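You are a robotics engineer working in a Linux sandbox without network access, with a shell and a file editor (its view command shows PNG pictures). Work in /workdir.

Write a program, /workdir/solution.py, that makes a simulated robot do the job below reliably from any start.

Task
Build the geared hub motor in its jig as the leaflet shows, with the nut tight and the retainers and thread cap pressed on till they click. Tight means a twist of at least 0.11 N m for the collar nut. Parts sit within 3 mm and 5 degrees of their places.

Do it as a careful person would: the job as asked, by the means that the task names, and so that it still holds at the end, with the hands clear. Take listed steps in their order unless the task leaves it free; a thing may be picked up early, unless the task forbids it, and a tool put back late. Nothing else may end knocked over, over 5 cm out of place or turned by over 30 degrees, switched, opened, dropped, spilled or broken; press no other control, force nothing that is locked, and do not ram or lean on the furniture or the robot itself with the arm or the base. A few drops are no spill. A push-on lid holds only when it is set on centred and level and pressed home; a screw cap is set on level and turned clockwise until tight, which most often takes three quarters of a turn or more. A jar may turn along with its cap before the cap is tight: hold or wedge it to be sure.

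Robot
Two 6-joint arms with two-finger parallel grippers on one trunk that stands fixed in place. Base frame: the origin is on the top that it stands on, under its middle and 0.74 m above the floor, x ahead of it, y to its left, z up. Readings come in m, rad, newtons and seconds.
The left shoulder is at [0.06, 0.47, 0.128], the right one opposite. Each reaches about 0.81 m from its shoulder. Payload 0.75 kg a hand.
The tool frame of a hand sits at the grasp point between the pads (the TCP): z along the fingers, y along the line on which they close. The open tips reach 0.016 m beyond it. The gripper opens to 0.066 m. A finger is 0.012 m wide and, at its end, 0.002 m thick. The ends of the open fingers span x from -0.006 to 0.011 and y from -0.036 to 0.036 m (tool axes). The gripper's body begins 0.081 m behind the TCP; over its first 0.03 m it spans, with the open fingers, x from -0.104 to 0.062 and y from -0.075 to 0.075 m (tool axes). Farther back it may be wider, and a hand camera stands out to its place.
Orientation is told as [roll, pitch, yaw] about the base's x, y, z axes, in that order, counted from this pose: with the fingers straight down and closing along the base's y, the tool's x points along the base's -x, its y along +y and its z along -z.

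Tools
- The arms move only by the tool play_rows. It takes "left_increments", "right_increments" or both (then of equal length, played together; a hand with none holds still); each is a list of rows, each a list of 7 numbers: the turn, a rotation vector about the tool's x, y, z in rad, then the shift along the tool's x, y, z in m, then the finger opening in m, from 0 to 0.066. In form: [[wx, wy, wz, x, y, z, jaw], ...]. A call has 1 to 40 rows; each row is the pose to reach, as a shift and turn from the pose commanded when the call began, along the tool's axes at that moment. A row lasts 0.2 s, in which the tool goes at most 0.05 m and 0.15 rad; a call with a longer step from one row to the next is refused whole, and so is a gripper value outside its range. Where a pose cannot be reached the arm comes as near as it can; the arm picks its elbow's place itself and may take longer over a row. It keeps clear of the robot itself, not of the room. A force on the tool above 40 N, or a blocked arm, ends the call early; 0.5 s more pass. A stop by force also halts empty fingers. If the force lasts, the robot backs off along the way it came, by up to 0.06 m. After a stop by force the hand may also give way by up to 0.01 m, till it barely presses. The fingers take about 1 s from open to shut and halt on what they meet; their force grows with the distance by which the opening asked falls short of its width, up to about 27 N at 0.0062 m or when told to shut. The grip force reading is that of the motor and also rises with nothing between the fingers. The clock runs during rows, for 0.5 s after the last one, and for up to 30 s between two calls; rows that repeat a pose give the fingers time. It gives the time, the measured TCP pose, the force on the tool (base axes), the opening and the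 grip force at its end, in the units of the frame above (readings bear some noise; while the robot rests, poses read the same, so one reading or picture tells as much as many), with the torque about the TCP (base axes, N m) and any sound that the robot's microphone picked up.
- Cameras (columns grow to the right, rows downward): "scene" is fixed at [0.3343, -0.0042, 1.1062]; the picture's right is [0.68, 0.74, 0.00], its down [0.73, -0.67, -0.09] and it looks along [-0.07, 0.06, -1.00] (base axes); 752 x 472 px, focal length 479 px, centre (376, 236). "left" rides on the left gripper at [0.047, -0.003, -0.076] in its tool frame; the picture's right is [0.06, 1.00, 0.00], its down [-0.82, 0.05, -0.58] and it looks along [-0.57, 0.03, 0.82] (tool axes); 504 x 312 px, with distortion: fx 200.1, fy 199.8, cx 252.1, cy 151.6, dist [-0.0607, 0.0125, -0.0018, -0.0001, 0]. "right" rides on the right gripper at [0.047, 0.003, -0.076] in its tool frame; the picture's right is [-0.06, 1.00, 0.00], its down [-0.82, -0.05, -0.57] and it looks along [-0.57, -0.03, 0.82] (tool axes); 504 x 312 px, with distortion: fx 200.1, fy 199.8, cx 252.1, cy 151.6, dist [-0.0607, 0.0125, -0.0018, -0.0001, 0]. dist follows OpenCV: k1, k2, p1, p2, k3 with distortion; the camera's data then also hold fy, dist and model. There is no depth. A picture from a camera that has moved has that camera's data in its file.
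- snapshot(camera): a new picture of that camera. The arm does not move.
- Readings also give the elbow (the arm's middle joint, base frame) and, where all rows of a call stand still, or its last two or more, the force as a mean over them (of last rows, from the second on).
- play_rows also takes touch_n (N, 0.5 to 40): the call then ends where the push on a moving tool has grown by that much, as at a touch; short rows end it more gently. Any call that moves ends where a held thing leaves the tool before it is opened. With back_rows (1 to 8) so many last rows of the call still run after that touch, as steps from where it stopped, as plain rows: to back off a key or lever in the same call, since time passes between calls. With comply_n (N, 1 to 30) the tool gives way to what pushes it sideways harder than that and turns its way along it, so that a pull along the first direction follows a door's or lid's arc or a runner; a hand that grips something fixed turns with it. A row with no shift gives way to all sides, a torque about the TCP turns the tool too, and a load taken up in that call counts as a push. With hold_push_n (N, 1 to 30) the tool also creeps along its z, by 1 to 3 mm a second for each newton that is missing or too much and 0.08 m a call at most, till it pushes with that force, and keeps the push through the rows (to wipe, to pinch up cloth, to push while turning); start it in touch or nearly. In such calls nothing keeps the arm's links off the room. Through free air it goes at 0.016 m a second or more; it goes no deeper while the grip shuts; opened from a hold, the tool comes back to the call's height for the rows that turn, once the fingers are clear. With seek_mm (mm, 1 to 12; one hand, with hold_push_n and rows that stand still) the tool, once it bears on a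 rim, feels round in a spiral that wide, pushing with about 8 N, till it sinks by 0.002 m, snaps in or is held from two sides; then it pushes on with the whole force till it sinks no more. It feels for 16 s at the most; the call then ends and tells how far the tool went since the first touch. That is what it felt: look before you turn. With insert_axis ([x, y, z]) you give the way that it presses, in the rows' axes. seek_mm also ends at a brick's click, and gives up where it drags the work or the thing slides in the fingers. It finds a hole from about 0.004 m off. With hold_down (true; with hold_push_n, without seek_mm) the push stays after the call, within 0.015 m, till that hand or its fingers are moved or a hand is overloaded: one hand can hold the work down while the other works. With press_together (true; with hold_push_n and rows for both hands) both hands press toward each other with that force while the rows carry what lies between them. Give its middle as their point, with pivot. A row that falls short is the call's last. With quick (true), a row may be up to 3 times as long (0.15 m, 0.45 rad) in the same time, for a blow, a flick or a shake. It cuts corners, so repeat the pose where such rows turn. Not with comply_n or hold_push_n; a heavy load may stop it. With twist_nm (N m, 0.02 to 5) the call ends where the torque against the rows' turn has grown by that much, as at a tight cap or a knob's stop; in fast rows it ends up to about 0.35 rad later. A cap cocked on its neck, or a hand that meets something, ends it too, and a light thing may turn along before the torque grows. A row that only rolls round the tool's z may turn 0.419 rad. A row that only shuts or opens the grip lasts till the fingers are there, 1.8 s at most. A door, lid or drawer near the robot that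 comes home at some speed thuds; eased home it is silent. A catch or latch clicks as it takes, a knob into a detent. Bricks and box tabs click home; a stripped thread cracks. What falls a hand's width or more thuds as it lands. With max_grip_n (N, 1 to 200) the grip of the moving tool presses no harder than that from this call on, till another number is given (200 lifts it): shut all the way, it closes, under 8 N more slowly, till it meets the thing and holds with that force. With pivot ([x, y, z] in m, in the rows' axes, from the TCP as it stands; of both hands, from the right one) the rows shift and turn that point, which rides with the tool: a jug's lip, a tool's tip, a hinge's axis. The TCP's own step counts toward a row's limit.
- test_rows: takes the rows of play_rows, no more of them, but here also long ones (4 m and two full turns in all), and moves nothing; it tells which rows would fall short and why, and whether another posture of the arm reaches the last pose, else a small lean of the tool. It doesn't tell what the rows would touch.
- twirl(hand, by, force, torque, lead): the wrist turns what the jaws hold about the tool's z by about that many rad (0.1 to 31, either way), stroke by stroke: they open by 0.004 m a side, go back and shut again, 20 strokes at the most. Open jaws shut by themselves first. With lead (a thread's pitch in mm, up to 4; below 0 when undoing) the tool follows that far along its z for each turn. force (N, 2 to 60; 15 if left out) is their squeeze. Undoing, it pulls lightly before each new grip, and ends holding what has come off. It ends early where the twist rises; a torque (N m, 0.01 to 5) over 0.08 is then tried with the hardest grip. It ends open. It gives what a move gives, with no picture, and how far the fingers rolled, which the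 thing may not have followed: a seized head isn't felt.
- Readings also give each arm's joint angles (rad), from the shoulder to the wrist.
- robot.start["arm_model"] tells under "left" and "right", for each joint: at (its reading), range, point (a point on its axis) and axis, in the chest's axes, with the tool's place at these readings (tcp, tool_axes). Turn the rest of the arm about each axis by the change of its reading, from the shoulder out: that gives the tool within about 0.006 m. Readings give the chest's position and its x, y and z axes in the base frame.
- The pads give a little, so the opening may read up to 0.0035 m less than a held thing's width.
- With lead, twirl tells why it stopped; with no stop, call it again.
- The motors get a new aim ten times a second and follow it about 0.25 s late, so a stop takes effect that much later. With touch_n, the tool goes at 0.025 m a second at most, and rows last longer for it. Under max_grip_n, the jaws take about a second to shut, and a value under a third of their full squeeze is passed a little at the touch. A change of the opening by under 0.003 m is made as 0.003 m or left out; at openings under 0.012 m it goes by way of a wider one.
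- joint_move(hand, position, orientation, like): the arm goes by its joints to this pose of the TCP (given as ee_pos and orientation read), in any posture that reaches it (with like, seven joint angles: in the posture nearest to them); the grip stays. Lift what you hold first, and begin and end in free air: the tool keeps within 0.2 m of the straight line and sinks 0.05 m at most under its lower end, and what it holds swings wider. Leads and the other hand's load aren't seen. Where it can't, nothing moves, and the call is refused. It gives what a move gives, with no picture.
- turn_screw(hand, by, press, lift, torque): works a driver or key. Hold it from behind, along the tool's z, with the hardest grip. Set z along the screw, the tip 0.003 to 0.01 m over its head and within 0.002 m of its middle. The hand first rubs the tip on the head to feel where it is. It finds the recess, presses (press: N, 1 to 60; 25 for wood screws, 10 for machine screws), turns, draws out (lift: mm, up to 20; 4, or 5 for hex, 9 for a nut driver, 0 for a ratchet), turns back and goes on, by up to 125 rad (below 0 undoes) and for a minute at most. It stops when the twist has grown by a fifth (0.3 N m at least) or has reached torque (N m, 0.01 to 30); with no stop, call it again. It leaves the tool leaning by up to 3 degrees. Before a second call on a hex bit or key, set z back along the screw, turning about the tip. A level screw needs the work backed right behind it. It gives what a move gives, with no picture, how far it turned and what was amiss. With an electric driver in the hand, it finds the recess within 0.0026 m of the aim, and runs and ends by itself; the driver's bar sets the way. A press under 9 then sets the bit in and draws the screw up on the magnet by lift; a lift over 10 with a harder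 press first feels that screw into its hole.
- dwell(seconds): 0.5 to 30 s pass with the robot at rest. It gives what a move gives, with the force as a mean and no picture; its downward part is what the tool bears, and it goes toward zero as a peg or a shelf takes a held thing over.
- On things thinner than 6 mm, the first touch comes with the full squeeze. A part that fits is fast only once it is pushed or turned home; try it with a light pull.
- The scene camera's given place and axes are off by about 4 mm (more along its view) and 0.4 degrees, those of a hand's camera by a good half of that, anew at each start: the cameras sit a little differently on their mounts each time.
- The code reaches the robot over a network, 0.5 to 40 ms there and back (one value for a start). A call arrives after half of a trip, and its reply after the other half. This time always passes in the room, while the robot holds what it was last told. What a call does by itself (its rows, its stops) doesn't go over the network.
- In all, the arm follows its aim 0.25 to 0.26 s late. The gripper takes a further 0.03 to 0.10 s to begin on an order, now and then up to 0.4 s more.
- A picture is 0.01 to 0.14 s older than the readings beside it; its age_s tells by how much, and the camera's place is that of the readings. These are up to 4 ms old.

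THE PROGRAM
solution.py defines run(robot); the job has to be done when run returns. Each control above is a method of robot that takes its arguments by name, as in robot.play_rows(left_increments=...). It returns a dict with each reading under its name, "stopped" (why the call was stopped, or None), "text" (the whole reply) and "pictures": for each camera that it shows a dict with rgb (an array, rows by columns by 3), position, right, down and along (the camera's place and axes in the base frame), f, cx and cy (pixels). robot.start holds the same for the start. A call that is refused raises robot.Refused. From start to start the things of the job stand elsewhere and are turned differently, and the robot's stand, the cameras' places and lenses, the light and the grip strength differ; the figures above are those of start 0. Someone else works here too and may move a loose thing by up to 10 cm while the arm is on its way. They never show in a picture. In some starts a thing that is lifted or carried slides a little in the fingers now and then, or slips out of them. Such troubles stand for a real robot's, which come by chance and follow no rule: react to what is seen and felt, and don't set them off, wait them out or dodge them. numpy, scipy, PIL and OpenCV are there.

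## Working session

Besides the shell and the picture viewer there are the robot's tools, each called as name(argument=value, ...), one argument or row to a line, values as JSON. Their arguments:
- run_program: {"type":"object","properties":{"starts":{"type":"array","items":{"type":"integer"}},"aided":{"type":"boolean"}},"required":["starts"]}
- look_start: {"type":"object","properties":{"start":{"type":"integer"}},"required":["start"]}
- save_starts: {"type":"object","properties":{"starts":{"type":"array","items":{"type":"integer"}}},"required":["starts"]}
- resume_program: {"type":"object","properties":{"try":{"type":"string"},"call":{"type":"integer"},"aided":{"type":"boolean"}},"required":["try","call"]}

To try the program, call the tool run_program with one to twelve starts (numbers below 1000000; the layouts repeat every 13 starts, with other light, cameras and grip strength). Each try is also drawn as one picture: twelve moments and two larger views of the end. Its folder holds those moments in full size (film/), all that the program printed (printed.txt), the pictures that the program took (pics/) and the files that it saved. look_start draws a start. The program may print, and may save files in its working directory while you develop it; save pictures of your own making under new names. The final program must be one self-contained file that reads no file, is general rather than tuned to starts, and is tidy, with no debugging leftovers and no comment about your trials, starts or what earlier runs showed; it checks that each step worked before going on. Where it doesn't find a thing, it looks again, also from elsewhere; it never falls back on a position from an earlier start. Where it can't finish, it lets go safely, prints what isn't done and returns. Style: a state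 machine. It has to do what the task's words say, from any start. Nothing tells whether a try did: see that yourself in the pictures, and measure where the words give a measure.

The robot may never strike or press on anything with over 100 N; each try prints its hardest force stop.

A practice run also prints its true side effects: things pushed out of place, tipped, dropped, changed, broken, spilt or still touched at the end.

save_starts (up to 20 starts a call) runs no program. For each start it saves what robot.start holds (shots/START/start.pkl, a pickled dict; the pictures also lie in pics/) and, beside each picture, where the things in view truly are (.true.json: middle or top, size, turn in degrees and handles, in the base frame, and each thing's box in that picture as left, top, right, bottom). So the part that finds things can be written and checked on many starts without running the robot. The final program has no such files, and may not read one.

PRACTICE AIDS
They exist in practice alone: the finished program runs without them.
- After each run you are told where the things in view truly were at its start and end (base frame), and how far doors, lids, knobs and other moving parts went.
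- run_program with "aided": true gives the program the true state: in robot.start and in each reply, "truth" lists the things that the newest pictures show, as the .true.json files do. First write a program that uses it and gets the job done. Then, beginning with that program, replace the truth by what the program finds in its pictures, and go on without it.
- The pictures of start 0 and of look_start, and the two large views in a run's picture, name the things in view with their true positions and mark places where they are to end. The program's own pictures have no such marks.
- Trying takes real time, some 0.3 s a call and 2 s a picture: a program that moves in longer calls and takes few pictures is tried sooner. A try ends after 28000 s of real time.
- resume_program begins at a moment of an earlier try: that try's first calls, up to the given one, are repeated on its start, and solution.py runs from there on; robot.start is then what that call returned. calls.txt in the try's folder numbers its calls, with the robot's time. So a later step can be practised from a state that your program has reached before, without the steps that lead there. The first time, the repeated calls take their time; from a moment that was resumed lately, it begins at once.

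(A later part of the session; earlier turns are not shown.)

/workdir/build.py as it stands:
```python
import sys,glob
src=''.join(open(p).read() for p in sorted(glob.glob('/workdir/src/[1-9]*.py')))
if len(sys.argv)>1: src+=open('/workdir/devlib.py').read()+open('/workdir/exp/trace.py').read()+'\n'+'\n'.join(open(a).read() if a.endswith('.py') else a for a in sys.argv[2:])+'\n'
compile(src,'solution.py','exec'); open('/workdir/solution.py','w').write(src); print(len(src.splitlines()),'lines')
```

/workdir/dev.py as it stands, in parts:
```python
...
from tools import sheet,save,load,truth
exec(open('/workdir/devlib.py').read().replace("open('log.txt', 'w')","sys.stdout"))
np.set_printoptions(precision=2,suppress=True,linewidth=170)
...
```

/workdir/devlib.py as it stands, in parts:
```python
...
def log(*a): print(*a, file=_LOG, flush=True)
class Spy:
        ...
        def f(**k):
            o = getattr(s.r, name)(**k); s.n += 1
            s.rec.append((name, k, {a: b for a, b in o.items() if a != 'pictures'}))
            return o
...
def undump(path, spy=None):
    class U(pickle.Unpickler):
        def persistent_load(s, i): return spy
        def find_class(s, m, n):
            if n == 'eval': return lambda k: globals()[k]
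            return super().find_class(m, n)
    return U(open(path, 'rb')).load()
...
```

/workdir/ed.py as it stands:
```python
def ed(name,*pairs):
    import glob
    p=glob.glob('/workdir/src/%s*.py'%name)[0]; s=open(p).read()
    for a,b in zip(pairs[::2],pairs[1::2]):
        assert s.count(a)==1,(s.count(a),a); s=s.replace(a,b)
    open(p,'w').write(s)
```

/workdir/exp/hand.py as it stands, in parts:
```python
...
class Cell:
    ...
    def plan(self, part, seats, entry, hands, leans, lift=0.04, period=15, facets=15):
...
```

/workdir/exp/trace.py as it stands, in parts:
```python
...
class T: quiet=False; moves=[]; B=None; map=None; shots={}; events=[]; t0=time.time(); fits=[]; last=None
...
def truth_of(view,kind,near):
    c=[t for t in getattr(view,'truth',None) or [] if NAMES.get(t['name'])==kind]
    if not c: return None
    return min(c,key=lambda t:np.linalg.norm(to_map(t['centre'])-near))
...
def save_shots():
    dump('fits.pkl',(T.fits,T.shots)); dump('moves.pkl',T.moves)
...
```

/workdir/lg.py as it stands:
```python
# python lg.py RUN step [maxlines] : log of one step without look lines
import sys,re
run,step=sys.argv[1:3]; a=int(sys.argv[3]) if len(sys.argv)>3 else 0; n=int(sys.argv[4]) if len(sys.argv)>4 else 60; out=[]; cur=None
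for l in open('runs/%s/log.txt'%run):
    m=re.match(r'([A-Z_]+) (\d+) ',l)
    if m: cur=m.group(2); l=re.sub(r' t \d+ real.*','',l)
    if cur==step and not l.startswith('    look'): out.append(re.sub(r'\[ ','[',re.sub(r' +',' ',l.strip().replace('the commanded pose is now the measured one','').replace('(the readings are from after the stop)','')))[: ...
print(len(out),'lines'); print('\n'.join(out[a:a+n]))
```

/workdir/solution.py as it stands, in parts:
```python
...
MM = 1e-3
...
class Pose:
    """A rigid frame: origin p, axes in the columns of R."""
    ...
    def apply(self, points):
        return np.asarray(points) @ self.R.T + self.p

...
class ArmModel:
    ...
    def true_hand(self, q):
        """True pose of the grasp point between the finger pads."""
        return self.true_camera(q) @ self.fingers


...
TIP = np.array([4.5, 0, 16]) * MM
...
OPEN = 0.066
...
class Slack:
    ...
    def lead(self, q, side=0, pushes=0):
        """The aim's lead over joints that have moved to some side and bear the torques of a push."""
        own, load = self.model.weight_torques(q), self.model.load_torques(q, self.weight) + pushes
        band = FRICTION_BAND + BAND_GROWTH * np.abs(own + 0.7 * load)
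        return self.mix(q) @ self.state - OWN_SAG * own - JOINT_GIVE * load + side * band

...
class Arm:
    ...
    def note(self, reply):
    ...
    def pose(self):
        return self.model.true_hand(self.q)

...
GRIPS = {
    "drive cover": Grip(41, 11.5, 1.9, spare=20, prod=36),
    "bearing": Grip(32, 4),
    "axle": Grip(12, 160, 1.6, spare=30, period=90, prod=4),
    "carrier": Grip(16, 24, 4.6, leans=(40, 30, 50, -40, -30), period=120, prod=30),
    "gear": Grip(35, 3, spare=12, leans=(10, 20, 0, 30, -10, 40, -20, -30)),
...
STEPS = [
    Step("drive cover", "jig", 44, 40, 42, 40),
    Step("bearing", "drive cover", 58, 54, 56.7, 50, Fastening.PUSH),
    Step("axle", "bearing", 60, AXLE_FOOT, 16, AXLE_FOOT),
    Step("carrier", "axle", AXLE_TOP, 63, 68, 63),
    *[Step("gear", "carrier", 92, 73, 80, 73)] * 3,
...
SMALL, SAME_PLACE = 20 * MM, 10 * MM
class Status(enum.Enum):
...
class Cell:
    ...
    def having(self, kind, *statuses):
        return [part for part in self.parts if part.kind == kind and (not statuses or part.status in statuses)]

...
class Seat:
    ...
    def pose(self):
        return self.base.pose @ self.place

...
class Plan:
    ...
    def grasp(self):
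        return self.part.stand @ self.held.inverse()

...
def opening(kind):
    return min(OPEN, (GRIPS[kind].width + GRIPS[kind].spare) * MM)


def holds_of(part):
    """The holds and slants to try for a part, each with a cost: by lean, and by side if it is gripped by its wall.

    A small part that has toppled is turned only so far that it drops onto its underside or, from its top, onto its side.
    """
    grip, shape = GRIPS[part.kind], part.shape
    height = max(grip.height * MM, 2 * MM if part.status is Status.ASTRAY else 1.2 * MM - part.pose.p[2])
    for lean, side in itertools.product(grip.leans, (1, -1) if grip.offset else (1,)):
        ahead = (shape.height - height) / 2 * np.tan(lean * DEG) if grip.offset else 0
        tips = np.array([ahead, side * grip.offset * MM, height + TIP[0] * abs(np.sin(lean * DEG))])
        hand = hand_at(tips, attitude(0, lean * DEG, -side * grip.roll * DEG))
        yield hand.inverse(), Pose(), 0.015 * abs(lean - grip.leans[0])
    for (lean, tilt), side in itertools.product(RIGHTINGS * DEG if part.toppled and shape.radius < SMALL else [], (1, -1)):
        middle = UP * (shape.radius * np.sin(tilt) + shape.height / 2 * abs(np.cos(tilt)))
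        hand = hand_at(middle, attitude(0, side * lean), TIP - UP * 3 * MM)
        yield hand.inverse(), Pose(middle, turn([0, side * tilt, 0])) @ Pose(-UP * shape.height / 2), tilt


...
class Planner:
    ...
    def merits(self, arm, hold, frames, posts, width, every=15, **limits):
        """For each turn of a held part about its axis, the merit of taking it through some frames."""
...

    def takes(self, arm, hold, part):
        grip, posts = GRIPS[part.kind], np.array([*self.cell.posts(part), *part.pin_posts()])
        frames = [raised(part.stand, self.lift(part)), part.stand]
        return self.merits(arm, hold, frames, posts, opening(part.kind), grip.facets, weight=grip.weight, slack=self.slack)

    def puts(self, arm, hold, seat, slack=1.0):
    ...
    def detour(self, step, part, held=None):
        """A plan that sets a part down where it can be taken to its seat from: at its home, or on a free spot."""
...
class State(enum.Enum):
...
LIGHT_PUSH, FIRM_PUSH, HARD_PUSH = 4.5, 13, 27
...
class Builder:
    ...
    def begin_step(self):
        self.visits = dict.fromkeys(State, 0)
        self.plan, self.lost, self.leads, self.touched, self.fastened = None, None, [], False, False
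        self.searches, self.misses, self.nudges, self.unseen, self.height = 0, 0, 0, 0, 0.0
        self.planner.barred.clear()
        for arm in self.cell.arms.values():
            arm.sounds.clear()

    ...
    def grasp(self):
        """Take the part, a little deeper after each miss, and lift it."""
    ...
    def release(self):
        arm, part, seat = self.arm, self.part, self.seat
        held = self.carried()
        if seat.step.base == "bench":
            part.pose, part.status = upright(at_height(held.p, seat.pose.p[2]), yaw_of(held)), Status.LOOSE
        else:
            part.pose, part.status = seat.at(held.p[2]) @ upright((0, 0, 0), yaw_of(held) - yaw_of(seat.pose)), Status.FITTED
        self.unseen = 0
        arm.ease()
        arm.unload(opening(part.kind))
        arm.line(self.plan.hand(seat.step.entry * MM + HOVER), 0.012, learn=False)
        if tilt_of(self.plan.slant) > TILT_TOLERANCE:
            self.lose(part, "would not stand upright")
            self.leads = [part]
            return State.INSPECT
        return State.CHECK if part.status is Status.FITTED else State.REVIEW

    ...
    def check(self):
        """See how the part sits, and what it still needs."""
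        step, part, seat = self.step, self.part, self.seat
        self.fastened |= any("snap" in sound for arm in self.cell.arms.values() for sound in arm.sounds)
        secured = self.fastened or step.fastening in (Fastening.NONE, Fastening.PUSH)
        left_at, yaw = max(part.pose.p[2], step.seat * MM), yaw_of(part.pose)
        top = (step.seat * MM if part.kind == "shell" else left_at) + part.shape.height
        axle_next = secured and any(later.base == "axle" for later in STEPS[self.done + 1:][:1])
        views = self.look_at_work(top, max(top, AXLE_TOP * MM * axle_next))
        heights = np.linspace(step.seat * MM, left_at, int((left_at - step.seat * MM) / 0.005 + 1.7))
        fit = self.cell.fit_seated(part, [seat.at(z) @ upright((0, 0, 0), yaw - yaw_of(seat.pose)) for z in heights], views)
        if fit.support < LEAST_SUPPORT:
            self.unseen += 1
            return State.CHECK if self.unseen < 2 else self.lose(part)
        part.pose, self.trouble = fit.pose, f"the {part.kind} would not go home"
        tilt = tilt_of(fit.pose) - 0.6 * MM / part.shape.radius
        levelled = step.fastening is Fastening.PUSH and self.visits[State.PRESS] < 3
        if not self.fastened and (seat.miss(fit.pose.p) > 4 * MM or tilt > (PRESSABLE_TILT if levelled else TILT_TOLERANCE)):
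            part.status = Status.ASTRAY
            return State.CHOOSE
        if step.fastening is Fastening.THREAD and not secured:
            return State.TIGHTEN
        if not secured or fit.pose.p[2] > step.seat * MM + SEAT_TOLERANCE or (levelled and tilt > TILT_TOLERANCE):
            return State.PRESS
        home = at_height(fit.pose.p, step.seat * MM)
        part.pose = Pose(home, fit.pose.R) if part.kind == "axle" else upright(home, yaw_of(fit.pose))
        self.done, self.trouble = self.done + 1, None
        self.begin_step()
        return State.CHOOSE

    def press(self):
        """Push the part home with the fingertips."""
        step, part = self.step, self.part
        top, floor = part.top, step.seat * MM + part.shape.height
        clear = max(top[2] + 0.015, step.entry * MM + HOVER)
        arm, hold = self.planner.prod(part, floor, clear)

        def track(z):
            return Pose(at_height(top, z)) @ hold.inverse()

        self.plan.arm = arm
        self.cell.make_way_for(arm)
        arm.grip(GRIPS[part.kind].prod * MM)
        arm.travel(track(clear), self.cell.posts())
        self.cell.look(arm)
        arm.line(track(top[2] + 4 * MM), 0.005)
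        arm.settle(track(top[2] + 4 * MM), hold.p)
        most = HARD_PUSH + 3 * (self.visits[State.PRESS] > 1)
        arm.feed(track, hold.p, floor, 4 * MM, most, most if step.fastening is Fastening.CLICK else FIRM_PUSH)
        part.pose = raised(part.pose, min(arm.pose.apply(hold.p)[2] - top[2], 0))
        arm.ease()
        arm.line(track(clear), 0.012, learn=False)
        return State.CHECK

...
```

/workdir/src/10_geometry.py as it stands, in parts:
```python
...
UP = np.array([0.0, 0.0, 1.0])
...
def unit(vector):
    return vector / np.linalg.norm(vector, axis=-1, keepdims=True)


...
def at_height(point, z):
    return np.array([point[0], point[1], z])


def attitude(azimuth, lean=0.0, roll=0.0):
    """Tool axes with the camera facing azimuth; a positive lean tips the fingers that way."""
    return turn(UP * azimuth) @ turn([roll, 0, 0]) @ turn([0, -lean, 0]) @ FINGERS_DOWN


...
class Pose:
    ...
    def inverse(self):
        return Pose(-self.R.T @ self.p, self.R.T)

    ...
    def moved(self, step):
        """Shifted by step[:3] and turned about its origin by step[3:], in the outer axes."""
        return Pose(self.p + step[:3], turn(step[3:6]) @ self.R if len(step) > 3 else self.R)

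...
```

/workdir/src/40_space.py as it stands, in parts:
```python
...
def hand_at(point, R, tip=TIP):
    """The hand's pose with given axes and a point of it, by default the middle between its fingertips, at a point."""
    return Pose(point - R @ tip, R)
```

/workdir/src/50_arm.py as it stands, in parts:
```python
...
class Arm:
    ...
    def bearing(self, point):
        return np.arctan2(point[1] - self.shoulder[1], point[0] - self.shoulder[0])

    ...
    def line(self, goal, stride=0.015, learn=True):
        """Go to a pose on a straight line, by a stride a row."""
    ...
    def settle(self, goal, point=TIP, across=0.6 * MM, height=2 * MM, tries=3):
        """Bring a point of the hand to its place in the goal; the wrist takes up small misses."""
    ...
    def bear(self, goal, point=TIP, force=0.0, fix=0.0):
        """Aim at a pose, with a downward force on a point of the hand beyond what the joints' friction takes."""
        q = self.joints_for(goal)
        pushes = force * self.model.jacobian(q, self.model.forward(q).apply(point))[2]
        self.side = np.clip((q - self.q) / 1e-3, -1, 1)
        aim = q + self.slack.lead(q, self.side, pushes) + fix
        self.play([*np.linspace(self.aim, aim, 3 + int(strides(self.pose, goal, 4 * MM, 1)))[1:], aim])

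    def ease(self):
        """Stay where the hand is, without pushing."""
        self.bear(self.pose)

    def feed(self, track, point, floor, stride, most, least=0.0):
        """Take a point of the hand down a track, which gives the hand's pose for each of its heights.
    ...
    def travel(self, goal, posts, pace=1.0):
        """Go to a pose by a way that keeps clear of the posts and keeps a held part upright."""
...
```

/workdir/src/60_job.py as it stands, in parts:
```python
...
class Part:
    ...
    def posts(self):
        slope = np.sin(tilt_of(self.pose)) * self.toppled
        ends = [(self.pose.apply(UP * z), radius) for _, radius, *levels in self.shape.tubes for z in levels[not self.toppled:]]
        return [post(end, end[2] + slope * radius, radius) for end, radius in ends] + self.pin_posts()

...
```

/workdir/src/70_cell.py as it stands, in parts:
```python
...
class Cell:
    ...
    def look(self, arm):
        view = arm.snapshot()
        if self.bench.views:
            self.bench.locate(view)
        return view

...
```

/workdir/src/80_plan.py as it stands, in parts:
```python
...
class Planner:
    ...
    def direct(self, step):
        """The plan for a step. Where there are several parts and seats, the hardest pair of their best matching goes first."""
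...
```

```bash
cd /workdir && cat > t93.py <<'E'
from ed import ed
ed('80',
'''    A small part that has toppled is turned only so far that it drops onto its underside or, from its top, onto its side.
    """
    grip, shape = GRIPS[part.kind], part.shape
    height = max(grip.height * MM, 2 * MM if part.status is Status.ASTRAY else 1.2 * MM - part.pose.p[2])
    for lean, side in itertools.product(grip.leans, (1, -1) if grip.offset else (1,)):
''','''    A small part that lies astray may also be taken by its upper end. If it has toppled, it may be turned only so far
    that it drops onto its underside or, from its top, onto its side.
    """
    grip, shape, astray = GRIPS[part.kind], part.shape, part.status is Status.ASTRAY
    usual = max(grip.height * MM, 2 * MM if astray else 1.2 * MM - part.pose.p[2])
    heights = {usual, max(usual, (shape.height - 3 * MM) * (astray and shape.radius < SMALL))}
    for height, lean, side in itertools.product(heights, grip.leans, (1, -1) if grip.offset else (1,)):
''',
'''Pose(), 0.015 * abs(lean - grip.leans[0])''','''Pose(), 0.015 * abs(lean - grip.leans[0]) + 10 * (height > usual)''',
'''        return self.merits(arm, hold, frames, posts, opening(part.kind), grip.facets, weight=grip.weight, slack=self.slack)
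''','''        merits = self.merits(arm, hold, frames, posts, opening(part.kind), grip.facets, weight=grip.weight, slack=self.slack)
        if part.status is Status.ASTRAY:
            merits[self.merits(arm, hold, [part.pose], posts, grip.width * MM, slack=0) == -np.inf] = -np.inf
        return merits
''',
'''    def takes(self, arm, hold, part):
''','''    def takes(self, arm, hold, part):
        """The merits of taking a part. Where it lies astray, the fingers must not shut on something else."""
''')
ed('90',
'''        self.searches, self.misses, self.nudges, self.unseen, self.height = 0, 0, 0, 0, 0.0''',
'''        self.searches, self.misses, self.nudges, self.unseen, self.presses, self.height = 0, 0, 0, 0, 0, 0.0''',
'''        self.unseen = 0
''','''        self.unseen = self.presses = 0
''',
'''self.visits[State.PRESS] < 3''','''self.presses < 2''',
'''        most = HARD_PUSH + 3 * (self.visits[State.PRESS] > 1)
''','''        most, self.presses = HARD_PUSH + 3 * (self.presses > 1), self.presses + 1
''')
E
python t93.py && cat > exp/jam.py <<'E'
def resume_at(B,run,call):
    moves=undump('/workdir/runs/%s/moves.pkl'%run); B.robot.n=call
    for a in B.cell.arms.values():
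        m=[m for m in moves if m['hand']==a.hand and m['n']<=call][-1]
        a.note(B.robot.start); a.aim=m['aims'][-1]; a.slack.state=m['slack']; a.jaw=min(OPEN,round(a.width,3)); log('resume',a.hand,np.abs(a.q-m['q']).max())
def run(robot):
    robot=Spy(robot)
    B,robot.n,T.map=undump('/workdir/runs/068_start6/ck01.pkl',robot); B.begin_step(); T.B=B; del STEPS[2:]
    resume_at(B,'068_start6',201)
    fit=[f for f in undump('/workdir/runs/068_start6/fits.pkl')[0] if f['views'][-1]==201][-1]
    part=min(B.cell.having('bearing'),key=lambda p:np.linalg.norm(p.pose.p[:2]-[.155,-.162])); part.pose,part.status=fit['pose'],Status.ASTRAY
    B.state=State.CHOOSE; B.visits[State.CHOOSE]=1; B.run(); save_shots(); print(*T.events)
E
python build.py dev exp/jam.py && cat dev.py && cat > t94.py <<'E'
import sys; sys.argv=['x']
exec(open('/workdir/solution.py').read().replace("open('log.txt', 'w')","sys.stdout"))
B,n,T.map=undump('/workdir/runs/068_start6/ck01.pkl',None); B.begin_step(); T.B=B
fit=[f for f in undump('/workdir/runs/068_start6/fits.pkl')[0] if f['views'][-1]==201][-1]
part=min(B.cell.having('bearing'),key=lambda p:np.linalg.norm(p.pose.p[:2]-[.155,-.162])); part.pose,part.status=fit['pose'],Status.ASTRAY
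t=time.time(); p=B.planner.detour(STEPS[1],part); print(time.time()-t,p.merit,p.grasp.apply(TIP)*1e3,p.grasp.R[:,1],part.pose.R[:,2])
E
python t94.py
```

```text
2690 lines
import glob,pickle,json,sys,time
for f in sorted(glob.glob('/workdir/src/[1-9]*.py')): exec(compile(open(f).read(),f,'exec'))
from tools import sheet,save,load,truth
exec(open('/workdir/devlib.py').read().replace("open('log.txt', 'w')","sys.stdout"))
np.set_printoptions(precision=2,suppress=True,linewidth=170)
NAMES={'drive cover':'drive cover','sealed bearing':'bearing','long axle':'axle','planet carrier':'carrier','planet gear':'gear','rotor bell':'bell','small stator':'stator','hub shell':'shell','top cover':'top cover','dust seal':'seal','brass spacer':'spacer','thick washer':'washer','gear retainer':'retainer','collar nut':'nut','thread cap':'cap'}
2.818085193634033 -5.548980026331096 [169.88  -9.22  59.69] [-0.96  0.27  0.  ] [ 0.01 -0.16  0.99]
```

resume_program(
  try="068_start6",
  call=201,
  aided=true,
)

```text
start 6: the program ran to its end; ended at 1232 s after 266 calls; force stops 7, the hardest at 48 N; side effects: none; picture: runs/069_start6/film.png
truly, at the start (base frame, m): drive cover middle [0.288, -0.176, 0.009], turned 98.0 degrees; sealed bearing middle [0.155, -0.162, 0.005], turned 82.0 degrees; long axle middle [0.065, -0.285, 0.101], turned 90.0 degrees; planet carrier middle [0.301, -0.304, 0.019], turned 87.0 degrees; planet gear middle [0.18, -0.222, 0.006], turned 87.0 degrees; planet gear middle [0.215, -0.283, 0.006], turned 80.0 degrees; planet gear middle [0.249, -0.391, 0.006], turned 109.0 degrees; rotor bell middle [0.065, -0.2, 0.034], turned 90.0 degrees; small stator middle [0.322, 0.105, 0.019], turned 84.0 degrees; hub shell middle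 [0.006, 0.179, 0.046], turned 71.0 degrees; top cover middle [0.279, 0.258, 0.008], turned 93.0 degrees; sealed bearing middle [0.19, 0.134, 0.005], turned 63.0 degrees; dust seal middle [0.181, 0.232, 0.005], turned 108.0 degrees; brass spacer middle [0.041, 0.308, 0.007], turned 81.0 degrees; thick washer middle [0.2, 0.375, 0.016], turned 90.0 degrees; gear retainer middle [0.305, -0.056, 0.005], turned 86.0 degrees
truly, at the end (base frame, m): drive cover middle [0.159, -0.168, 0.016], turned 110.0 degrees; sealed bearing middle [0.159, -0.167, 0.024], turned 101.0 degrees; long axle middle [0.065, -0.285, 0.101], turned 90.0 degrees; planet carrier middle [0.301, -0.304, 0.019], turned 87.0 degrees; planet gear middle [0.18, -0.222, 0.006], turned 88.0 degrees; planet gear middle [0.215, -0.283, 0.006], turned 80.0 degrees; planet gear middle [0.249, -0.391, 0.006], turned 109.0 degrees; rotor bell middle [0.065, -0.2, 0.034], turned 87.0 degrees; small stator middle [0.322, 0.105, 0.019], turned 84.0 degrees; hub shell middle [0.006, 0.179, 0.046], turned 71.0 degrees; top cover middle [0.279, 0.258, 0.008], turned 93.0 degrees; sealed bearing middle [0.19, 0.134, 0.005], turned 63.0 degrees; dust seal middle [0.181, 0.232, 0.005], turned 108.0 degrees; brass spacer middle [0.041, 0.308, 0.007], turned 81.0 degrees; thick washer middle [0.2, 0.375, 0.016], turned 90.0 degrees; gear retainer middle [0.305, -0.056, 0.005], turned 86.0 degrees
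Stopped: the bearing slipped out of the fingers. Not fitted: bearing.
1detour 1gras:eir_way_to_the_bearing 1detour 1alig:FORCE 1alig:FORCE 1alig:FORCE 1alig:FORCE 1alig:FORCE 1alig:FORCE 1set_ 1alig:SLIP 1reco 1sear 1sear 1sear 1sear 1sear 1sear 1sear 1sear 1sear
```

```bash
cd /workdir && python lg.py 069_start6 1 0 75 | cut -c1-150
```

```text
142 lines
CHOOSE 1 bearing call 201 real 302
plan right to bench m-5.5 at [170. -9. 53.] lean -0 twist -2 -> -13
REACH 1 bearing call 201 real 305
fit bearing s0.93 at [169.7 -8.7 52.5] d [-0.1 -0.1 -0.2] [0. 0.2 -0. ] tilt 9.5 ERR [-0.1 -0. -0.5] tilt 10
GRASP 1 bearing call 204
205 tip [-0.1 0.9 77.8] F [0.6 0.6 1.5] T 0.01 w 45.9
206 tip [-0.1 0.9 77.6] F [-0.3 -0.2 1.3] T 0.01 w 45.9
207 tip [0.2 0.9 77. ] F [-0.8 0.2 1.8] T 0.02 w 45.9
208 tip [0.1 1.6 64.4] F [-0.2 0.4 1.6] T -0.03 w 45.9
SETBACK the fingers met something on their way to the bearing
RECOVER 1 bearing call 208
209 tip [0.7 2.9 99. ] F [0. 2.2 -3. ] T 0.01 w 45.9
CHOOSE 1 bearing call 209
plan right to bench m-5.8 at [170. -9. 53.] lean -10 twist 43 -> 2
REACH 1 bearing call 209
fit bearing s1.00 at [169.8 -8.7 52.5] d [0.1 -0.1 -0.1] [0.2 -0.1 0. ] tilt 9.6 ERR [-0.1 -0.1 -0.6] tilt 10
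GRASP 1 bearing call 212
213 tip [-3.7 2.6 73.1] F [-0.7 0.8 0.9] T -0.02 w 45.9
214 tip [-2.6 2.3 72.5] F [0.1 0.7 2.1] T -0.02 w 45.9
215 tip [-0.9 -0.2 71.3] F [-1.3 -3.1 -0.3] T 0.00 w 45.9
216 tip [0.2 0.7 62.3] F [-0.1 0.6 1.1] T -0.02 w 45.9
217 tip [-0.2 0.1 60.8] F [1.3 6.4 -0.8] T 0.03 w 45.9
218 tip [-0.6 -2.1 61.6] F [0.7 -1.3 0.7] T -0.02 w 30.7
fit bearing s0.87 at [169.5 -9.9 52.9] d [-0.3 -1.1 0.4] [0.2 -0.1 0. ] tilt 9.9 ERR [-0.4 -0.2 -0.2] tilt 10
220 tip [-0.4 -1.7 98.3] F [-0.6 0.8 -4.3] T -0.02 w 30.7
CARRY 1 bearing call 220
fit bearing s0.87 at [169.3 -10.7 89.7] d [0.3 0.1 0.1] [-0.2 -0.6 0.2] tilt 9.6 ERR [-0.6 -0. -0.4] tilt 10
fit bearing s0.55 at [168.8 -10. 86.8] d [-0.2 0.8 1.2] [1. 0.4 0.2] tilt 10.8 ERR [-1. 0.6 -3.3] tilt 10
ALIGN 1 bearing call 223
fit bearing s0.86 at [154.3 -161.1 19.7] d [-0. -0.1 0.4] [0. 0.1 0. ] tilt 0.6 ERR [0.2 -0.5 -0.3] tilt 4
fit bearing s0.49 at [154.2 -160.8 16.2] d [0.3 0.1 0.9] [1.1 -0.4 0.1] tilt 1.7 ERR [0.1 -0.3 -3.9] tilt 4
225 part [-1.1 0.3 19.1] tilt 0.5 F [-3.6 -11.4 34.5] T 0.01 w 30.7
226 part [-0.8 0.3 19.4] tilt 0.6 F [0.2 -1.4 4. ] T 0.00 w 30.7
SETBACK the right arm was stopped: stopped in row 1 (right hand): the force on the tool passed its limit at 41 N ; 
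RECOVER 1 bearing call 226
227 part [-1. -0.2 27.6] tilt 0.1 F [-0.1 0.1 -4.9] T -0.05 w 30.7
ALIGN 1 bearing call 227
fit bearing s0.79 at [154.8 -161.5 27.9] d [-0. -0.2 0.3] [-0. 0. 0.] tilt 0.2 ERR [-0.3 0.1 -0.1] tilt 4
fit bearing s0.48 at [154.6 -161.2 24.4] d [0.1 0. 0.7] [1. -0.2 0. ] tilt 1.2 ERR [-0.5 0.3 -3.6] tilt 4
fit bearing s0.77 at [154.8 -161.9 28.6] d [-0.1 -0.6 0.9] [-2. 0.6 0.2] tilt 1.9 ERR [-0.3 -0.1 0.6] tilt 4
229 part [-0.5 -0.5 19.6] tilt 0.3 F [1.1 0.7 3. ] T -0.05 w 30.7
SETBACK the right arm was stopped: stopped in row 7 (right hand): the force on the tool passed its limit at 43 N ; 
RECOVER 1 bearing call 229
230 part [-0.9 -1.9 30. ] tilt 0.2 F [0.4 0.6 -2.9] T 0.01 w 30.7
ALIGN 1 bearing call 230
fit bearing s0.80 at [154.4 -163. 29.5] d [-0. 0.1 -0.3] [0.3 -0. -0. ] tilt 0.3 ERR [-0.7 -0.3 -0.5] tilt 4
fit bearing s0.61 at [154.3 -162.9 26.8] d [0.2 0.1 0.9] [0.9 -0.3 0. ] tilt 0.9 ERR [-0.8 -0.3 -3.2] tilt 4
fit bearing s0.78 at [154.5 -162.5 28.8] d [0.1 0.5 -1. ] [3.2 -0.9 -0.3] tilt 3.3 ERR [-0.7 -0.1 -1.2] tilt 4
232 part [-0. -1.4 19. ] tilt 0.7 F [0.2 0.8 3.9] T 0.00 w 30.7
SETBACK the right arm was stopped: stopped in row 7 (right hand): the force on the tool passed its limit at 47 N ; 
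RECOVER 1 bearing call 232
233 part [-0.6 -2.7 27.4] tilt 0.6 F [-1.1 0. -5.5] T 0.03 w 30.7
ALIGN 1 bearing call 233
fit bearing s0.85 at [155. -163.9 28. ] d [0. -0.2 0.5] [-0.2 0.1 0.1] tilt 0.6 ERR [-0.2 -0.2 0. ] tilt 3
fit bearing s0.41 at [154.8 -163.5 24.4] d [0.2 0.1 0.8] [1.6 -0.3 0. ] tilt 1.4 ERR [-0.3 0.1 -3.6] tilt 3
fit bearing s0.81 at [154.9 -164.4 29. ] d [-0.1 -0.8 1.4] [-3.5 0.9 0.3] tilt 3.8 ERR [-0.2 -0.5 1. ] tilt 3
235 part [0.3 -2.3 20.2] tilt 0.3 F [0. -0.3 0.9] T -0.07 w 30.4
SETBACK the right arm was stopped: stopped in row 7 (right hand): the force on the tool passed its limit at 47 N ; 
RECOVER 1 bearing call 235
236 part [-0.1 -4. 28.1] tilt 0.5 F [-0.6 -0.1 -5.6] T -0.03 w 30.4
ALIGN 1 bearing call 236
fit bearing s0.88 at [154.6 -167.2 29. ] d [-0.7 -2.1 0.6] [-2.4 1. 0.3] tilt 3.0 ERR [-0.4 -0.3 0. ] tilt 3
fit bearing s0.49 at [154.8 -166.1 25.5] d [-0.2 -1.1 1. ] [3.1 -1.1 -0.1] tilt 2.9 ERR [-0.4 0.3 -3.5] tilt 3
fit bearing s0.86 at [154.6 -167.4 29.7] d [-0.7 -2.3 1.2] [-3.4 1.3 0.4] tilt 4.1 ERR [-0.4 -0.4 0.7] tilt 3
238 part [0.7 -3.5 19.6] tilt 1.2 F [-1.1 -1.9 -1.4] T 0.05 w 30.7
SETBACK the right arm was stopped: stopped in row 7 (right hand): the force on the tool passed its limit at 48 N ; 
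RECOVER 1 bearing call 238
239 part [0.6 -3.2 28.5] tilt 1.4 F [0.6 1.2 -5.1] T 0.00 w 30.7
ALIGN 1 bearing call 239
fit bearing s0.93 at [155.8 -165.6 28.8] d [-0.3 -1.4 0.6] [-1.7 0.5 0.1] tilt 3.0 ERR [-0.3 -0.7 -0.2] tilt 3
fit bearing s0.48 at [155.9 -164.7 25.4] d [0. -0.6 1.1] [2.5 -0.4 -0. ] tilt 1.4 ERR [-0.3 -0.2 -3.6] tilt 3
fit bearing s0.87 at [155.8 -165.9 29.5] d [-0.3 -1.8 1.2] [-3.3 0.8 0.2] tilt 4.6 ERR [-0.3 -0.9 0.5] tilt 3
241 part [2.3 -1.1 19.7] tilt 0.3 F [-0.5 -1. 0.5] T -0.07 w 30.1
SETBACK the right arm was stopped: stopped in row 7 (right hand): the force on the tool passed its limit at 46 N ; 
RECOVER 1 bearing call 241
```

```bash
cd /workdir && for r in 067_start1 068_start1 056_start53 044_start9; do echo == $r; python lg.py $r 1 0 200 | cut -c1-130 | awk '/^ALIGN/{p=1} p' | grep -v "^fit.*s0\.[0-5]" | head -34; done
```

```text
== 067_start1
ALIGN 1 bearing call 110
fit bearing s0.77 at [170.1 41.1 71.3] d [-0. 0.1 0.1] [0.8 0.1 0. ] tilt 0.6 ERR [0.1 -0.5 0.3] tilt 1
112 part [-0.6 -0. 61.1] tilt 0.0 F [0.1 -2.4 1.4] T -0.01 w 30.8
INSERT 1 bearing call 112
113 part [1. -0. 58.9] tilt 0.1 F [0. -0.3 0.7] T 0.05 w 30.8
114 part [0.7 0.3 57. ] tilt 0.3 F [-0.7 0.4 0.9] T 0.00 w 30.8
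115 part [0.1 -0.5 54.9] tilt 0.1 F [1.9 -5.7 -0.4] T 0.00 w 30.8
116 part [0.1 -0.3 54.5] tilt 0.1 F [-0.5 5.3 4.5] T -0.02 w 30.8
RELEASE 1 bearing call 116
117 tip [0.8 -1.8 64.4] F [-1. 3.7 -1.8] T 0.03 w 30.8
118 tip [0.8 -1.8 64.4] F [0.8 -0.1 0. ] T -0.02 w 45.8
119 tip [0.9 -3.5 78.8] F [0.2 0.6 -1.9] T 0.02 w 45.8
CHECK 1 bearing call 119
fit bearing s0.61 at [170. 41.6 52.8] d [0.2 0.3 -1.7] [-3.8 -1. 0. ] tilt 3.9 ERR [-0.1 0.3 -0.2] tilt 12
fit bearing s0.85 at [170.4 40.6 52.6] d [0.4 -1. -0.2] [-5.8 -2.7 -0. ] tilt 10.3 ERR [0. -0.1 -0.5] tilt 12
PRESS 1 bearing call 123
124 tip [3.2 8.3 99.8] F [-1.6 3. 0.6] T -0.02 w 19.2
125 tip [-0.7 1.9 77.2] F [-0.7 2.6 0.1] T 0.01 w 19.2
127 tip [-0.1 2.2 66.5] F [0.4 -1.2 1.4] T 0.02 w 19.2
128 tip [-0. 2.3 65.9] F [-0.2 0.8 0.9] T -0.04 w 19.2
129 tip [-0.2 2.2 65.9] F [0.2 1.2 0.8] T -0.03 w 19.2
130 tip [-0.2 2.2 65.9] F [-0.4 1.1 0.3] T -0.02 w 19.2
131 tip [0.1 0.4 64.2] F [-0.2 -0.3 6.3] T -0.01 w 18.8
132 tip [0.2 0.5 63.6] F [-0.5 0.9 6. ] T -0.03 w 19.0
133 tip [-0.3 1.8 63.2] F [0.6 -0.3 3.7] T -0.01 w 19.2
134 tip [-0.2 1.5 62.9] F [-0.7 1.6 8.8] T 0.01 w 18.6
135 tip [-0.4 1. 62. ] F [0.6 -1.3 10. ] T -0.02 w 19.0
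136 tip [-0.4 0.8 60.4] F [0.1 -1.5 10.1] T -0.04 w 19.6
137 tip [-0.4 0.8 59.8] F [0.7 0.1 12. ] T -0.02 w 19.6
138 tip [-0.5 0.9 59.9] F [0.4 -3.1 14.5] T -0.03 w 19.2
139 tip [-0.4 1. 59.9] F [0.5 1.3 5.6] T 0.01 w 19.2
140 tip [-0.7 1.6 76.8] F [0.3 1.2 -3. ] T -0.01 w 19.2
CHECK 1 bearing call 140
fit bearing s0.87 at [170. 41.3 49.9] d [0.2 0. -0.1] [0.4 -0.1 0. ] tilt 0.4 ERR [-0. -0.3 -0.1] tilt 0
== 068_start1
ALIGN 1 bearing call 104
fit bearing s0.77 at [170.6 40.8 70.7] d [-0. 0. -0.] [0.3 0. -0. ] tilt 0.2 ERR [0.5 0.2 0.7] tilt 1
fit bearing s0.60 at [171.1 39.3 68. ] d [0.5 -1.4 1.3] [-5.1 -1.5 -0. ] tilt 5.5 ERR [0.8 -0.8 -2. ] tilt 1
106 part [-0.3 0.8 62.6] tilt 0.2 F [-0.4 -1.2 0.9] T -0.01 w 30.6
107 part [-0. -0. 62.6] tilt 0.3 F [-0.3 -1.3 0.8] T 0.00 w 30.8
INSERT 1 bearing call 107
108 part [-0.7 -0.1 59.5] tilt 0.0 F [-1.4 1.6 -0.3] T 0.00 w 30.6
109 part [-0.6 0.2 57.1] tilt 0.4 F [-1.1 -0.1 0.8] T 0.01 w 30.6
110 part [-0.1 -0.2 55.4] tilt 0.1 F [1. -4.9 -0.1] T 0.01 w 30.8
111 part [-0.1 -0.3 55.4] tilt 0.4 F [0.4 2.1 7.6] T 0.00 w 30.8
112 part [-0.1 -0.2 55.3] tilt 0.1 F [-1.5 7.2 3.4] T 0.01 w 30.8
113 part [-0.1 -0.3 55.3] tilt 0.1 F [0.9 -1.9 6.5] T -0.01 w 30.8
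114 part [-0.1 -0.2 55.2] tilt 0.0 F [0.6 0.2 11.1] T -0.01 w 30.8
115 part [-0. 0.7 52.9] tilt 0.2 F [-0.4 1.4 13.6] T -0.05 w 30.8
RELEASE 1 bearing call 115
116 tip [-0.2 0.1 58.9] F [-1.2 1.8 3.1] T -0.01 w 30.8
117 tip [-0.9 -0.4 59.4] F [0.1 1.7 -2.1] T 0.01 w 45.8
118 tip [-0.3 -2.1 77.5] F [0.3 0.6 -2.5] T -0.03 w 45.8
CHECK 1 bearing call 118
fit bearing s0.71 at [170.1 41.4 53. ] d [0.3 0.3 0. ] [-2.3 -1. -0. ] tilt 2.5 ERR [-0.1 -0. -0. ] tilt 7
fit bearing s0.81 at [170.2 40.9 53. ] d [0.1 -0.5 -0. ] [-3.3 -0.8 -0. ] tilt 5.9 ERR [-0. -0.3 -0. ] tilt 7
PRESS 1 bearing call 122
123 tip [3.4 7.9 98.1] F [-1. 3.2 -0.8] T -0.01 w 19.2
124 tip [-0.8 0.1 79.2] F [-0.9 3.4 0.3] T 0.03 w 19.2
126 tip [-0.8 1. 68.2] F [0.1 -1. 1.3] T 0.04 w 19.2
127 tip [-0.7 1.4 64.5] F [-0.9 0.1 3.6] T 0.01 w 18.8
128 tip [-0.4 0.6 63.2] F [-0.9 2.6 7.2] T 0.04 w 18.6
129 tip [-0.3 0.1 62.1] F [-1.4 1.6 9.4] T 0.02 w 18.4
130 tip [-0.3 0.4 61.7] F [0. 1.6 6.8] T -0.02 w 18.6
131 tip [-0.3 0.4 61.7] F [-0.8 0.9 6.3] T 0.02 w 18.8
132 tip [-0.3 0.4 61.5] F [-0.5 -1.2 10.5] T -0.01 w 18.8
133 tip [-0.4 0.4 61.5] F [0. -1.2 10.3] T -0.01 w 18.8
134 tip [-0.4 0.3 61.3] F [-0.9 -1.2 16. ] T -0.01 w 18.8
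135 tip [-0.5 0.3 59.9] F [1. -4.8 16.3] T -0.01 w 18.8
== 056_start53
ALIGN 1 bearing call 104
fit bearing s0.68 n127 at [169.5 41.6 70.5] d [-0. 0.1 -0. ] [0.4 0.1 -0. ] tilt 0.3 ERR [0.3 -0.3 0.5] tilt 1
106 part [-0.5 0.9 60.4] tilt 0.2 F [-0.2 -2.3 1.3] T 0.00 w 31.1
107 part [0.2 -0.3 60. ] tilt 0.2 F [1.3 -2.1 0.3] T 0.03 w 31.1
INSERT 1 bearing call 107
108 part [0.2 0.2 58.1] tilt 0.2 F [0.9 -1. 1.4] T -0.01 w 31.1
109 part [0.1 0.1 57.5] tilt 0.1 F [-1.3 4.9 1.5] T 0.01 w 31.1
110 part [0.1 -0.2 57.4] tilt 0.1 F [-0.1 -0.4 4.9] T 0.00 w 31.1
111 part [0.1 -0.3 57.4] tilt 0.2 F [0.7 -2.4 8.8] T -0.04 w 30.8
112 part [0.6 0.8 66.4] tilt 0.1 F [0.4 0.3 -2.5] T 0.00 w 31.1
ALIGN 1 bearing call 112
fit bearing s0.69 n127 at [169.8 42.5 65.9] d [0. 0. 0.] [0.3 0.1 0. ] tilt 0.3 ERR [-0.5 -0.4 -0.1] tilt 1
fit bearing s0.68 n127 at [169.7 42.7 66.2] d [-0.1 0.2 0.3] [0.9 0.3 -0. ] tilt 0.9 ERR [-0.5 -0.3 0.2] tilt 1
114 part [0.4 0.5 60.8] tilt 0.3 F [0.1 -0.2 1.1] T -0.01 w 31.1
115 part [0.4 0.4 60.8] tilt 0.3 F [-0.2 -1. 1.5] T 0.00 w 31.1
INSERT 1 bearing call 115
116 part [-0.7 0.4 59.7] tilt 0.2 F [-0.1 3.3 1. ] T 0.00 w 31.1
117 part [-0.6 -0.5 57.6] tilt 0.1 F [-0.3 5.1 -0.5] T 0.03 w 30.8
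118 part [-0.6 -1. 57.5] tilt 0.2 F [1. -3.9 3.9] T -0.02 w 31.1
119 part [-0.6 -0.8 57.5] tilt 0.3 F [1.9 -5.8 2. ] T 0.03 w 31.1
120 part [-0.6 -0.8 57.3] tilt 0.4 F [1.8 -1.4 9.8] T -0.03 w 31.1
121 part [0.1 0.2 66.3] tilt 0.1 F [0.6 -0.5 -2.2] T 0.04 w 31.1
ALIGN 1 bearing call 121
fit bearing s0.65 n127 at [169.4 42. 66. ] d [-0. -0. 0.] [-0.1 -0.1 -0. ] tilt 0.3 ERR [0.2 0.1 0. ] tilt 2
fit bearing s0.65 n127 at [169.4 42.1 66.2] d [-0.1 0.1 0.2] [0.3 0.1 -0. ] tilt 0.2 ERR [0.1 0.2 0.2] tilt 2
123 part [0.4 0.2 59.7] tilt 0.2 F [0.2 0.3 1. ] T -0.01 w 30.8
124 part [0.3 0.2 59.6] tilt 0.1 F [-0.8 1.6 -0.4] T 0.00 w 30.8
125 part [0.4 -1.2 59. ] tilt 0.2 F [0.2 -2.5 -0.5] T 0.00 w 30.8
126 part [1.1 0.3 59.1] tilt 0.4 F [-0.6 0.2 -0.5] T 0.03 w 30.8
127 part [1.2 -0.9 59. ] tilt 0.4 F [0.9 -3. 0.6] T 0.01 w 30.8
INSERT 1 bearing call 127
128 part [1.4 -0.2 57.4] tilt 0.3 F [0.7 -1.4 1.6] T 0.01 w 30.8
129 part [1.5 -0.2 57.4] tilt 0.1 F [-1.1 5.7 3.9] T 0.01 w 31.1
130 part [1.4 -0.3 57.4] tilt 0.1 F [0.8 0. 4.4] T 0.04 w 30.8
== 044_start9
ALIGN 1 bearing call 108
fit bearing s0.75 n126 at [176.6 -60.7 69.6] d [0. -0.1 0.1] [-0.6 -0.1 -0. ] tilt 0.4 ERR [0.6 0.2 0.6] tilt 1
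fit bearing s0.76 n125 at [176.6 -60.6 69.8] d [0. -0. 0.3] [-0.5 -0.2 -0. ] tilt 0.4 ERR [0.6 0.2 0.8] tilt 1
110 part [0.4 0.3 61. ] tilt 0.3 F [-0.5 1. 0.8] T 0.02 w 30.8
111 part [-0.3 -0.6 60.2] tilt 0.4 F [0.3 0.1 0.3] T -0.01 w 30.8
112 part [0.5 1.1 59.8] tilt 0.4 F [-1. 1. -1.6] T 0.04 w 30.8
113 part [0. -0.3 64.7] tilt 0.3 F [-0.6 5. -1.7] T 0.03 w 30.8
114 part [-0.6 -0.7 62.9] tilt 0.3 F [0.8 -1.6 1.6] T -0.02 w 30.8
115 part [0.4 1.2 63.5] tilt 0.4 F [1.4 1.5 1.3] T 0.00 w 30.8
116 part [-0. -0.7 64.6] tilt 0.2 F [-0.6 1.3 0. ] T 0.02 w 30.8
INSERT 1 bearing call 116
117 part [-0.2 -1. 56.7] tilt 0.2 F [0.6 -0.4 5.6] T -0.03 w 30.8
118 part [-0.1 -1. 55.9] tilt 0.2 F [1.5 -1.7 6.9] T -0.01 w 30.8
RELEASE 1 bearing call 118
119 part [-0.6 -2.1 58.4] tilt 0.5 F [-1.3 5.5 -0.8] T -0.04 w 30.8
120 tip [-0.3 -0.7 60.6] F [-1.2 0.6 1.3] T 0.00 w 45.8
121 tip [-0.9 1. 70.1] F [-0.4 -0.3 -1.9] T -0.01 w 45.8
CHECK 1 bearing call 121
fit bearing s0.65 n288 at [176.2 -58.9 52.4] d [0.3 0.5 2.4] [-3.4 -0.6 -0. ] tilt 3.4 ERR [0.2 0.2 -0.6] tilt 11
PRESS 1 bearing call 125
126 tip [-1.2 0.1 77.3] F [-1.8 6.2 -0.6] T -0.01 w 19.2
128 tip [-0. 1.5 69.6] F [0.3 -1.1 1.9] T 0.00 w 19.2
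129 tip [-0. 0.9 66.3] F [-0.1 0.3 1.1] T -0.03 w 19.2
130 tip [0.3 0.2 63.8] F [0.3 -4.5 4.1] T -0.04 w 19.2
131 tip [0.2 0.6 63.7] F [0.5 -1.1 7.3] T -0.01 w 19.2
132 tip [0.1 0.6 63.5] F [-0.1 -0.2 11.5] T 0.05 w 19.2
133 tip [0.1 0.6 63.5] F [1.3 -1.5 16.2] T 0.05 w 19.2
134 tip [0.1 0.6 63.5] F [-0.7 3.4 20.1] T 0.06 w 19.2
135 tip [0.1 0.6 63.5] F [-0.2 1. 28.9] T 0.07 w 19.2
136 tip [0.4 0.1 64.6] F [-0.3 1.3 0.8] T 0.02 w 19.2
137 tip [0.6 0. 75.2] F [-0.2 -0.1 -2.4] T -0.01 w 19.2
CHECK 1 bearing call 137
fit bearing s0.62 n288 at [176.1 -59. 52.4] d [0.2 0.5 -2.2] [-3.2 -0.6 -0. ] tilt 3.2 ERR [0. 0.1 -0.6] tilt 11
PRESS 1 bearing call 141
```

```bash
cd /workdir && cat > t95.py <<'E'
import sys; a=sys.argv; sys.argv=['x']
exec(open('/workdir/solution.py').read().replace("open('log.txt', 'w')","sys.stdout"))
run=a[1]
B,n,T.map=undump('/workdir/runs/%s/ck01.pkl'%run,None)
for m in undump('/workdir/runs/%s/moves.pkl'%run):
    if int(a[2])<=m['n']<=int(a[3]):
        arm=B.cell.arms[m['hand']]; M=arm.model; arm.slack.state=m['slack']; arm.slack.weight=0
        aim=m['aims'][-1]; ex=(aim-m['q']-arm.slack.lead(m['q']))*1e3
        print(m['n'],m['by'][:14].ljust(14),'z %.1f'%(M.true_hand(m['q']).apply(TIP)[2]*1e3),'aimz %.1f'%(M.true_hand(aim).apply(TIP)[2]*1e3),'excess',np.round(ex,1),'dq',np.round((m['q']-m['q0'])*1e3,1),'F',m['F'])
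print('band',(arm.slack.lead(m['q'],1)-arm.slack.lead(m['q']))*1e3)
E
python t95.py 067_start1 110 134
```

```text
110 follow/follow  z 79.2 aimz 82.2 excess [-0.9 17.3  3.   1.4 -3.3  4.3] dq [   0.7   28.6  115.8   -1.7 -142.2   -0.3] F [ 0.  -0.6  1.6]
112 follow/follow  z 69.4 aimz 76.3 excess [-3.6  6.3  6.7  2.3 -2.1 -1.5] dq [ -0.1   0.5  31.1   2.8 -45.8   5.3] F [ 0.1 -2.4  1.4]
113 bear/feed      z 67.2 aimz 70.6 excess [-0.2 12.3  9.5 -1.  -6.  -2.9] dq [-3.8  3.6  1.9  0.4 -3.5 -5.9] F [ 0.  -0.3  0.7]
114 bear/feed      z 65.3 aimz 69.6 excess [  4.1   8.1  13.   -0.8 -11.5   0.4] dq [ 1.4  3.5  1.1 -1.3 -1.5  3.5] F [-0.7  0.4  0.9]
115 bear/feed      z 63.3 aimz 77.6 excess [  3.4 -11.9   9.4   2.   -4.2   0.2] dq [  0.9  -0.8   7.8   0.7 -14.   -6.2] F [ 1.9 -5.7 -0.4]
116 bear/feed      z 62.9 aimz 64.8 excess [ 1.3 16.1  9.1 -0.5 -4.8  4. ] dq [-0.4 -0.3  1.8  0.6 -1.6  4.5] F [-0.5  5.3  4.5]
117 bear/ease      z 64.5 aimz 74.4 excess [ 0.3 -0.8  7.2 -0.  -4.3 -1.7] dq [-0.3  0.8 -7.2  0.   4.3  1.7] F [-1.   3.7 -1.8]
118 unload/release z 64.5 aimz 74.4 excess [ 0.3 -0.8  7.2 -0.  -4.3 -1.7] dq [0. 0. 0. 0. 0. 0.] F [ 0.8 -0.1  0. ]
119 follow/follow  z 78.8 aimz 98.1 excess [  2.  -18.6   3.5  -1.7   4.5   1.7] dq [  1.4 -10.4 -32.8  -1.2  40.4  -7. ] F [ 0.2  0.6 -1.9]
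120 follow/follow  z 100.9 aimz 113.6 excess [  4.8 -11.8  10.8  -5.2  -3.7   7.3] dq [  91.  -285.   373.7 -202.7 -413.3  827.1] F [ 1.7 -4.5 -1.4]
122 follow/follow  z 100.3 aimz 107.4 excess [-1.6 14.  -9.9  1.3  8.2 -6.2] dq [ -187.6    -5.      8.7   411.9    -9.5 -1686. ] F [-1.1  4.  -1.1]
124 grip/press     z 99.9 aimz 107.4 excess [-1.3 10.2 -5.9  0.4  3.3  0.3] dq [-0.7  3.5 -4.   1.2  4.4 -6. ] F [-1.6  3.   0.6]
125 follow/follow  z 77.3 aimz 84.6 excess [ 3.6 12.3 -7.4 -4.7 -4.4  2.9] dq [ 102.   157.8 -176.  -206.7  202.3 -709.7] F [-0.7  2.6  0.1]
127 follow/follow  z 66.7 aimz 69.4 excess [ 3.  12.7  7.8 -0.5 -5.7  1.4] dq [  0.9  11.9  19.2  -4.3 -31.    8.1] F [ 0.4 -1.2  1.4]
128 follow/follow  z 66.1 aimz 73.4 excess [ 2.9  5.3  3.3  5.2 -4.6 -1.6] dq [ 0.1  1.2  0.3 -0.9 -0.4 -2.6] F [-0.2  0.8  0.9]
129 follow/follow  z 66.1 aimz 72.8 excess [ 2.5  6.3  3.9  4.9 -5.5  3.6] dq [ 0.5  0.2 -0.2 -0.   0.1  0.5] F [0.2 1.2 0.8]
130 follow/follow  z 66.1 aimz 72.8 excess [ 0.1  6.4  3.6  4.8 -5.2  3.8] dq [0. 0. 0. 0. 0. 0.] F [-0.4  1.1  0.3]
131 bear/feed      z 64.3 aimz 64.9 excess [ 0.4 15.7 10.8  3.9 -3.4 -4.1] dq [ -0.7   0.8   5.1   2.2 -16.1   6.5] F [-0.2 -0.3  6.3]
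132 bear/feed      z 63.8 aimz 63.1 excess [ 4.6 17.8 11.9 -1.8 -4.  -1.5] dq [-2.4  0.3  1.3  4.6 -1.9 -9.1] F [-0.5  0.9  6. ]
133 bear/feed      z 63.3 aimz 64.4 excess [ 3.6 16.6  7.5 -1.9  4.7 -0.7] dq [ 2.8 -0.2  1.9 -5.2  3.5  6.6] F [ 0.6 -0.3  3.7]
134 bear/feed      z 63.0 aimz 61.2 excess [ 1.5 20.3 12.   3.6 -3.  -7.6] dq [-0.1  1.3 -1.   0.  -0.3 -0.1] F [-0.7  1.6  8.8]
band [2.4  8.12 7.3  2.4  3.3  3.  ]
```

```bash
cd /workdir && cat > exp/jam2.py <<'E'
def resume_at(B,run,call):
    moves=undump('/workdir/runs/%s/moves.pkl'%run); B.robot.n=call
    for a in B.cell.arms.values():
        m=[m for m in moves if m['hand']==a.hand and m['n']<=call][-1]
        a.note(B.robot.start); a.aim=m['aims'][-1]; a.slack.state=m['slack']; a.jaw=min(OPEN,round(a.width,3))
def run(robot):
    robot=Spy(robot)
    B,robot.n,T.map=undump('/workdir/runs/068_start6/ck01.pkl',robot); B.begin_step(); T.B=B; del STEPS[2:]
    resume_at(B,'068_start6',201)
    fit=[f for f in undump('/workdir/runs/068_start6/fits.pkl')[0] if f['views'][-1]==201][-1]
    B.plan=B.planner.direct(STEPS[1]); part=B.part; part.pose,part.status=fit['pose'],Status.FITTED; B.state=State.PRESS
    arm=B.plan.arm=B.cell.arms['right']; high=-unit(part.pose.R[:,2]*[1,1,0]); out=[]
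    for r,drag,force in TRIES:
        top=part.pose.apply(UP*.01)+high*r*MM+UP*r*MM*.17; hold=hand_at(np.zeros(3),attitude(arm.bearing(top)+np.pi/2)).inverse()
        def track(z): return Pose(at_height(top,z))@hold.inverse()
        log('TRY',r,drag,force); arm.grip(.002); arm.travel(track(.08),B.cell.posts()); B.cell.look(arm)
        arm.line(track(top[2]+.004),.005); arm.settle(track(top[2]+.004),hold.p)
        arm.feed(track,hold.p,.06,4*MM,force,force)
        for d in drag:
            z=arm.pose.apply(hold.p)[2]; arm.bear(track(z-.002).moved(high*d*MM),hold.p,force)
        arm.ease(); arm.line(track(.08),.012,learn=False); v=B.cell.look(arm); t=truth_of(v,'bearing',part.middle); c=truth_of(v,'drive cover',part.middle)
        out.append((r,drag,force,t['tilt'],t['centre'],c and c['centre'])); log(out[-1])
        if t['tilt']<4: break
    print(*out,sep='\n')
E
python build.py dev exp/jam2.py "TRIES=[(13.5,[],20),(13.5,[-2,-4,-6],15),(13.5,[2,4,6],15),(13.5,[-5,5,-5,5],15)]"
```

```text
2703 lines
```

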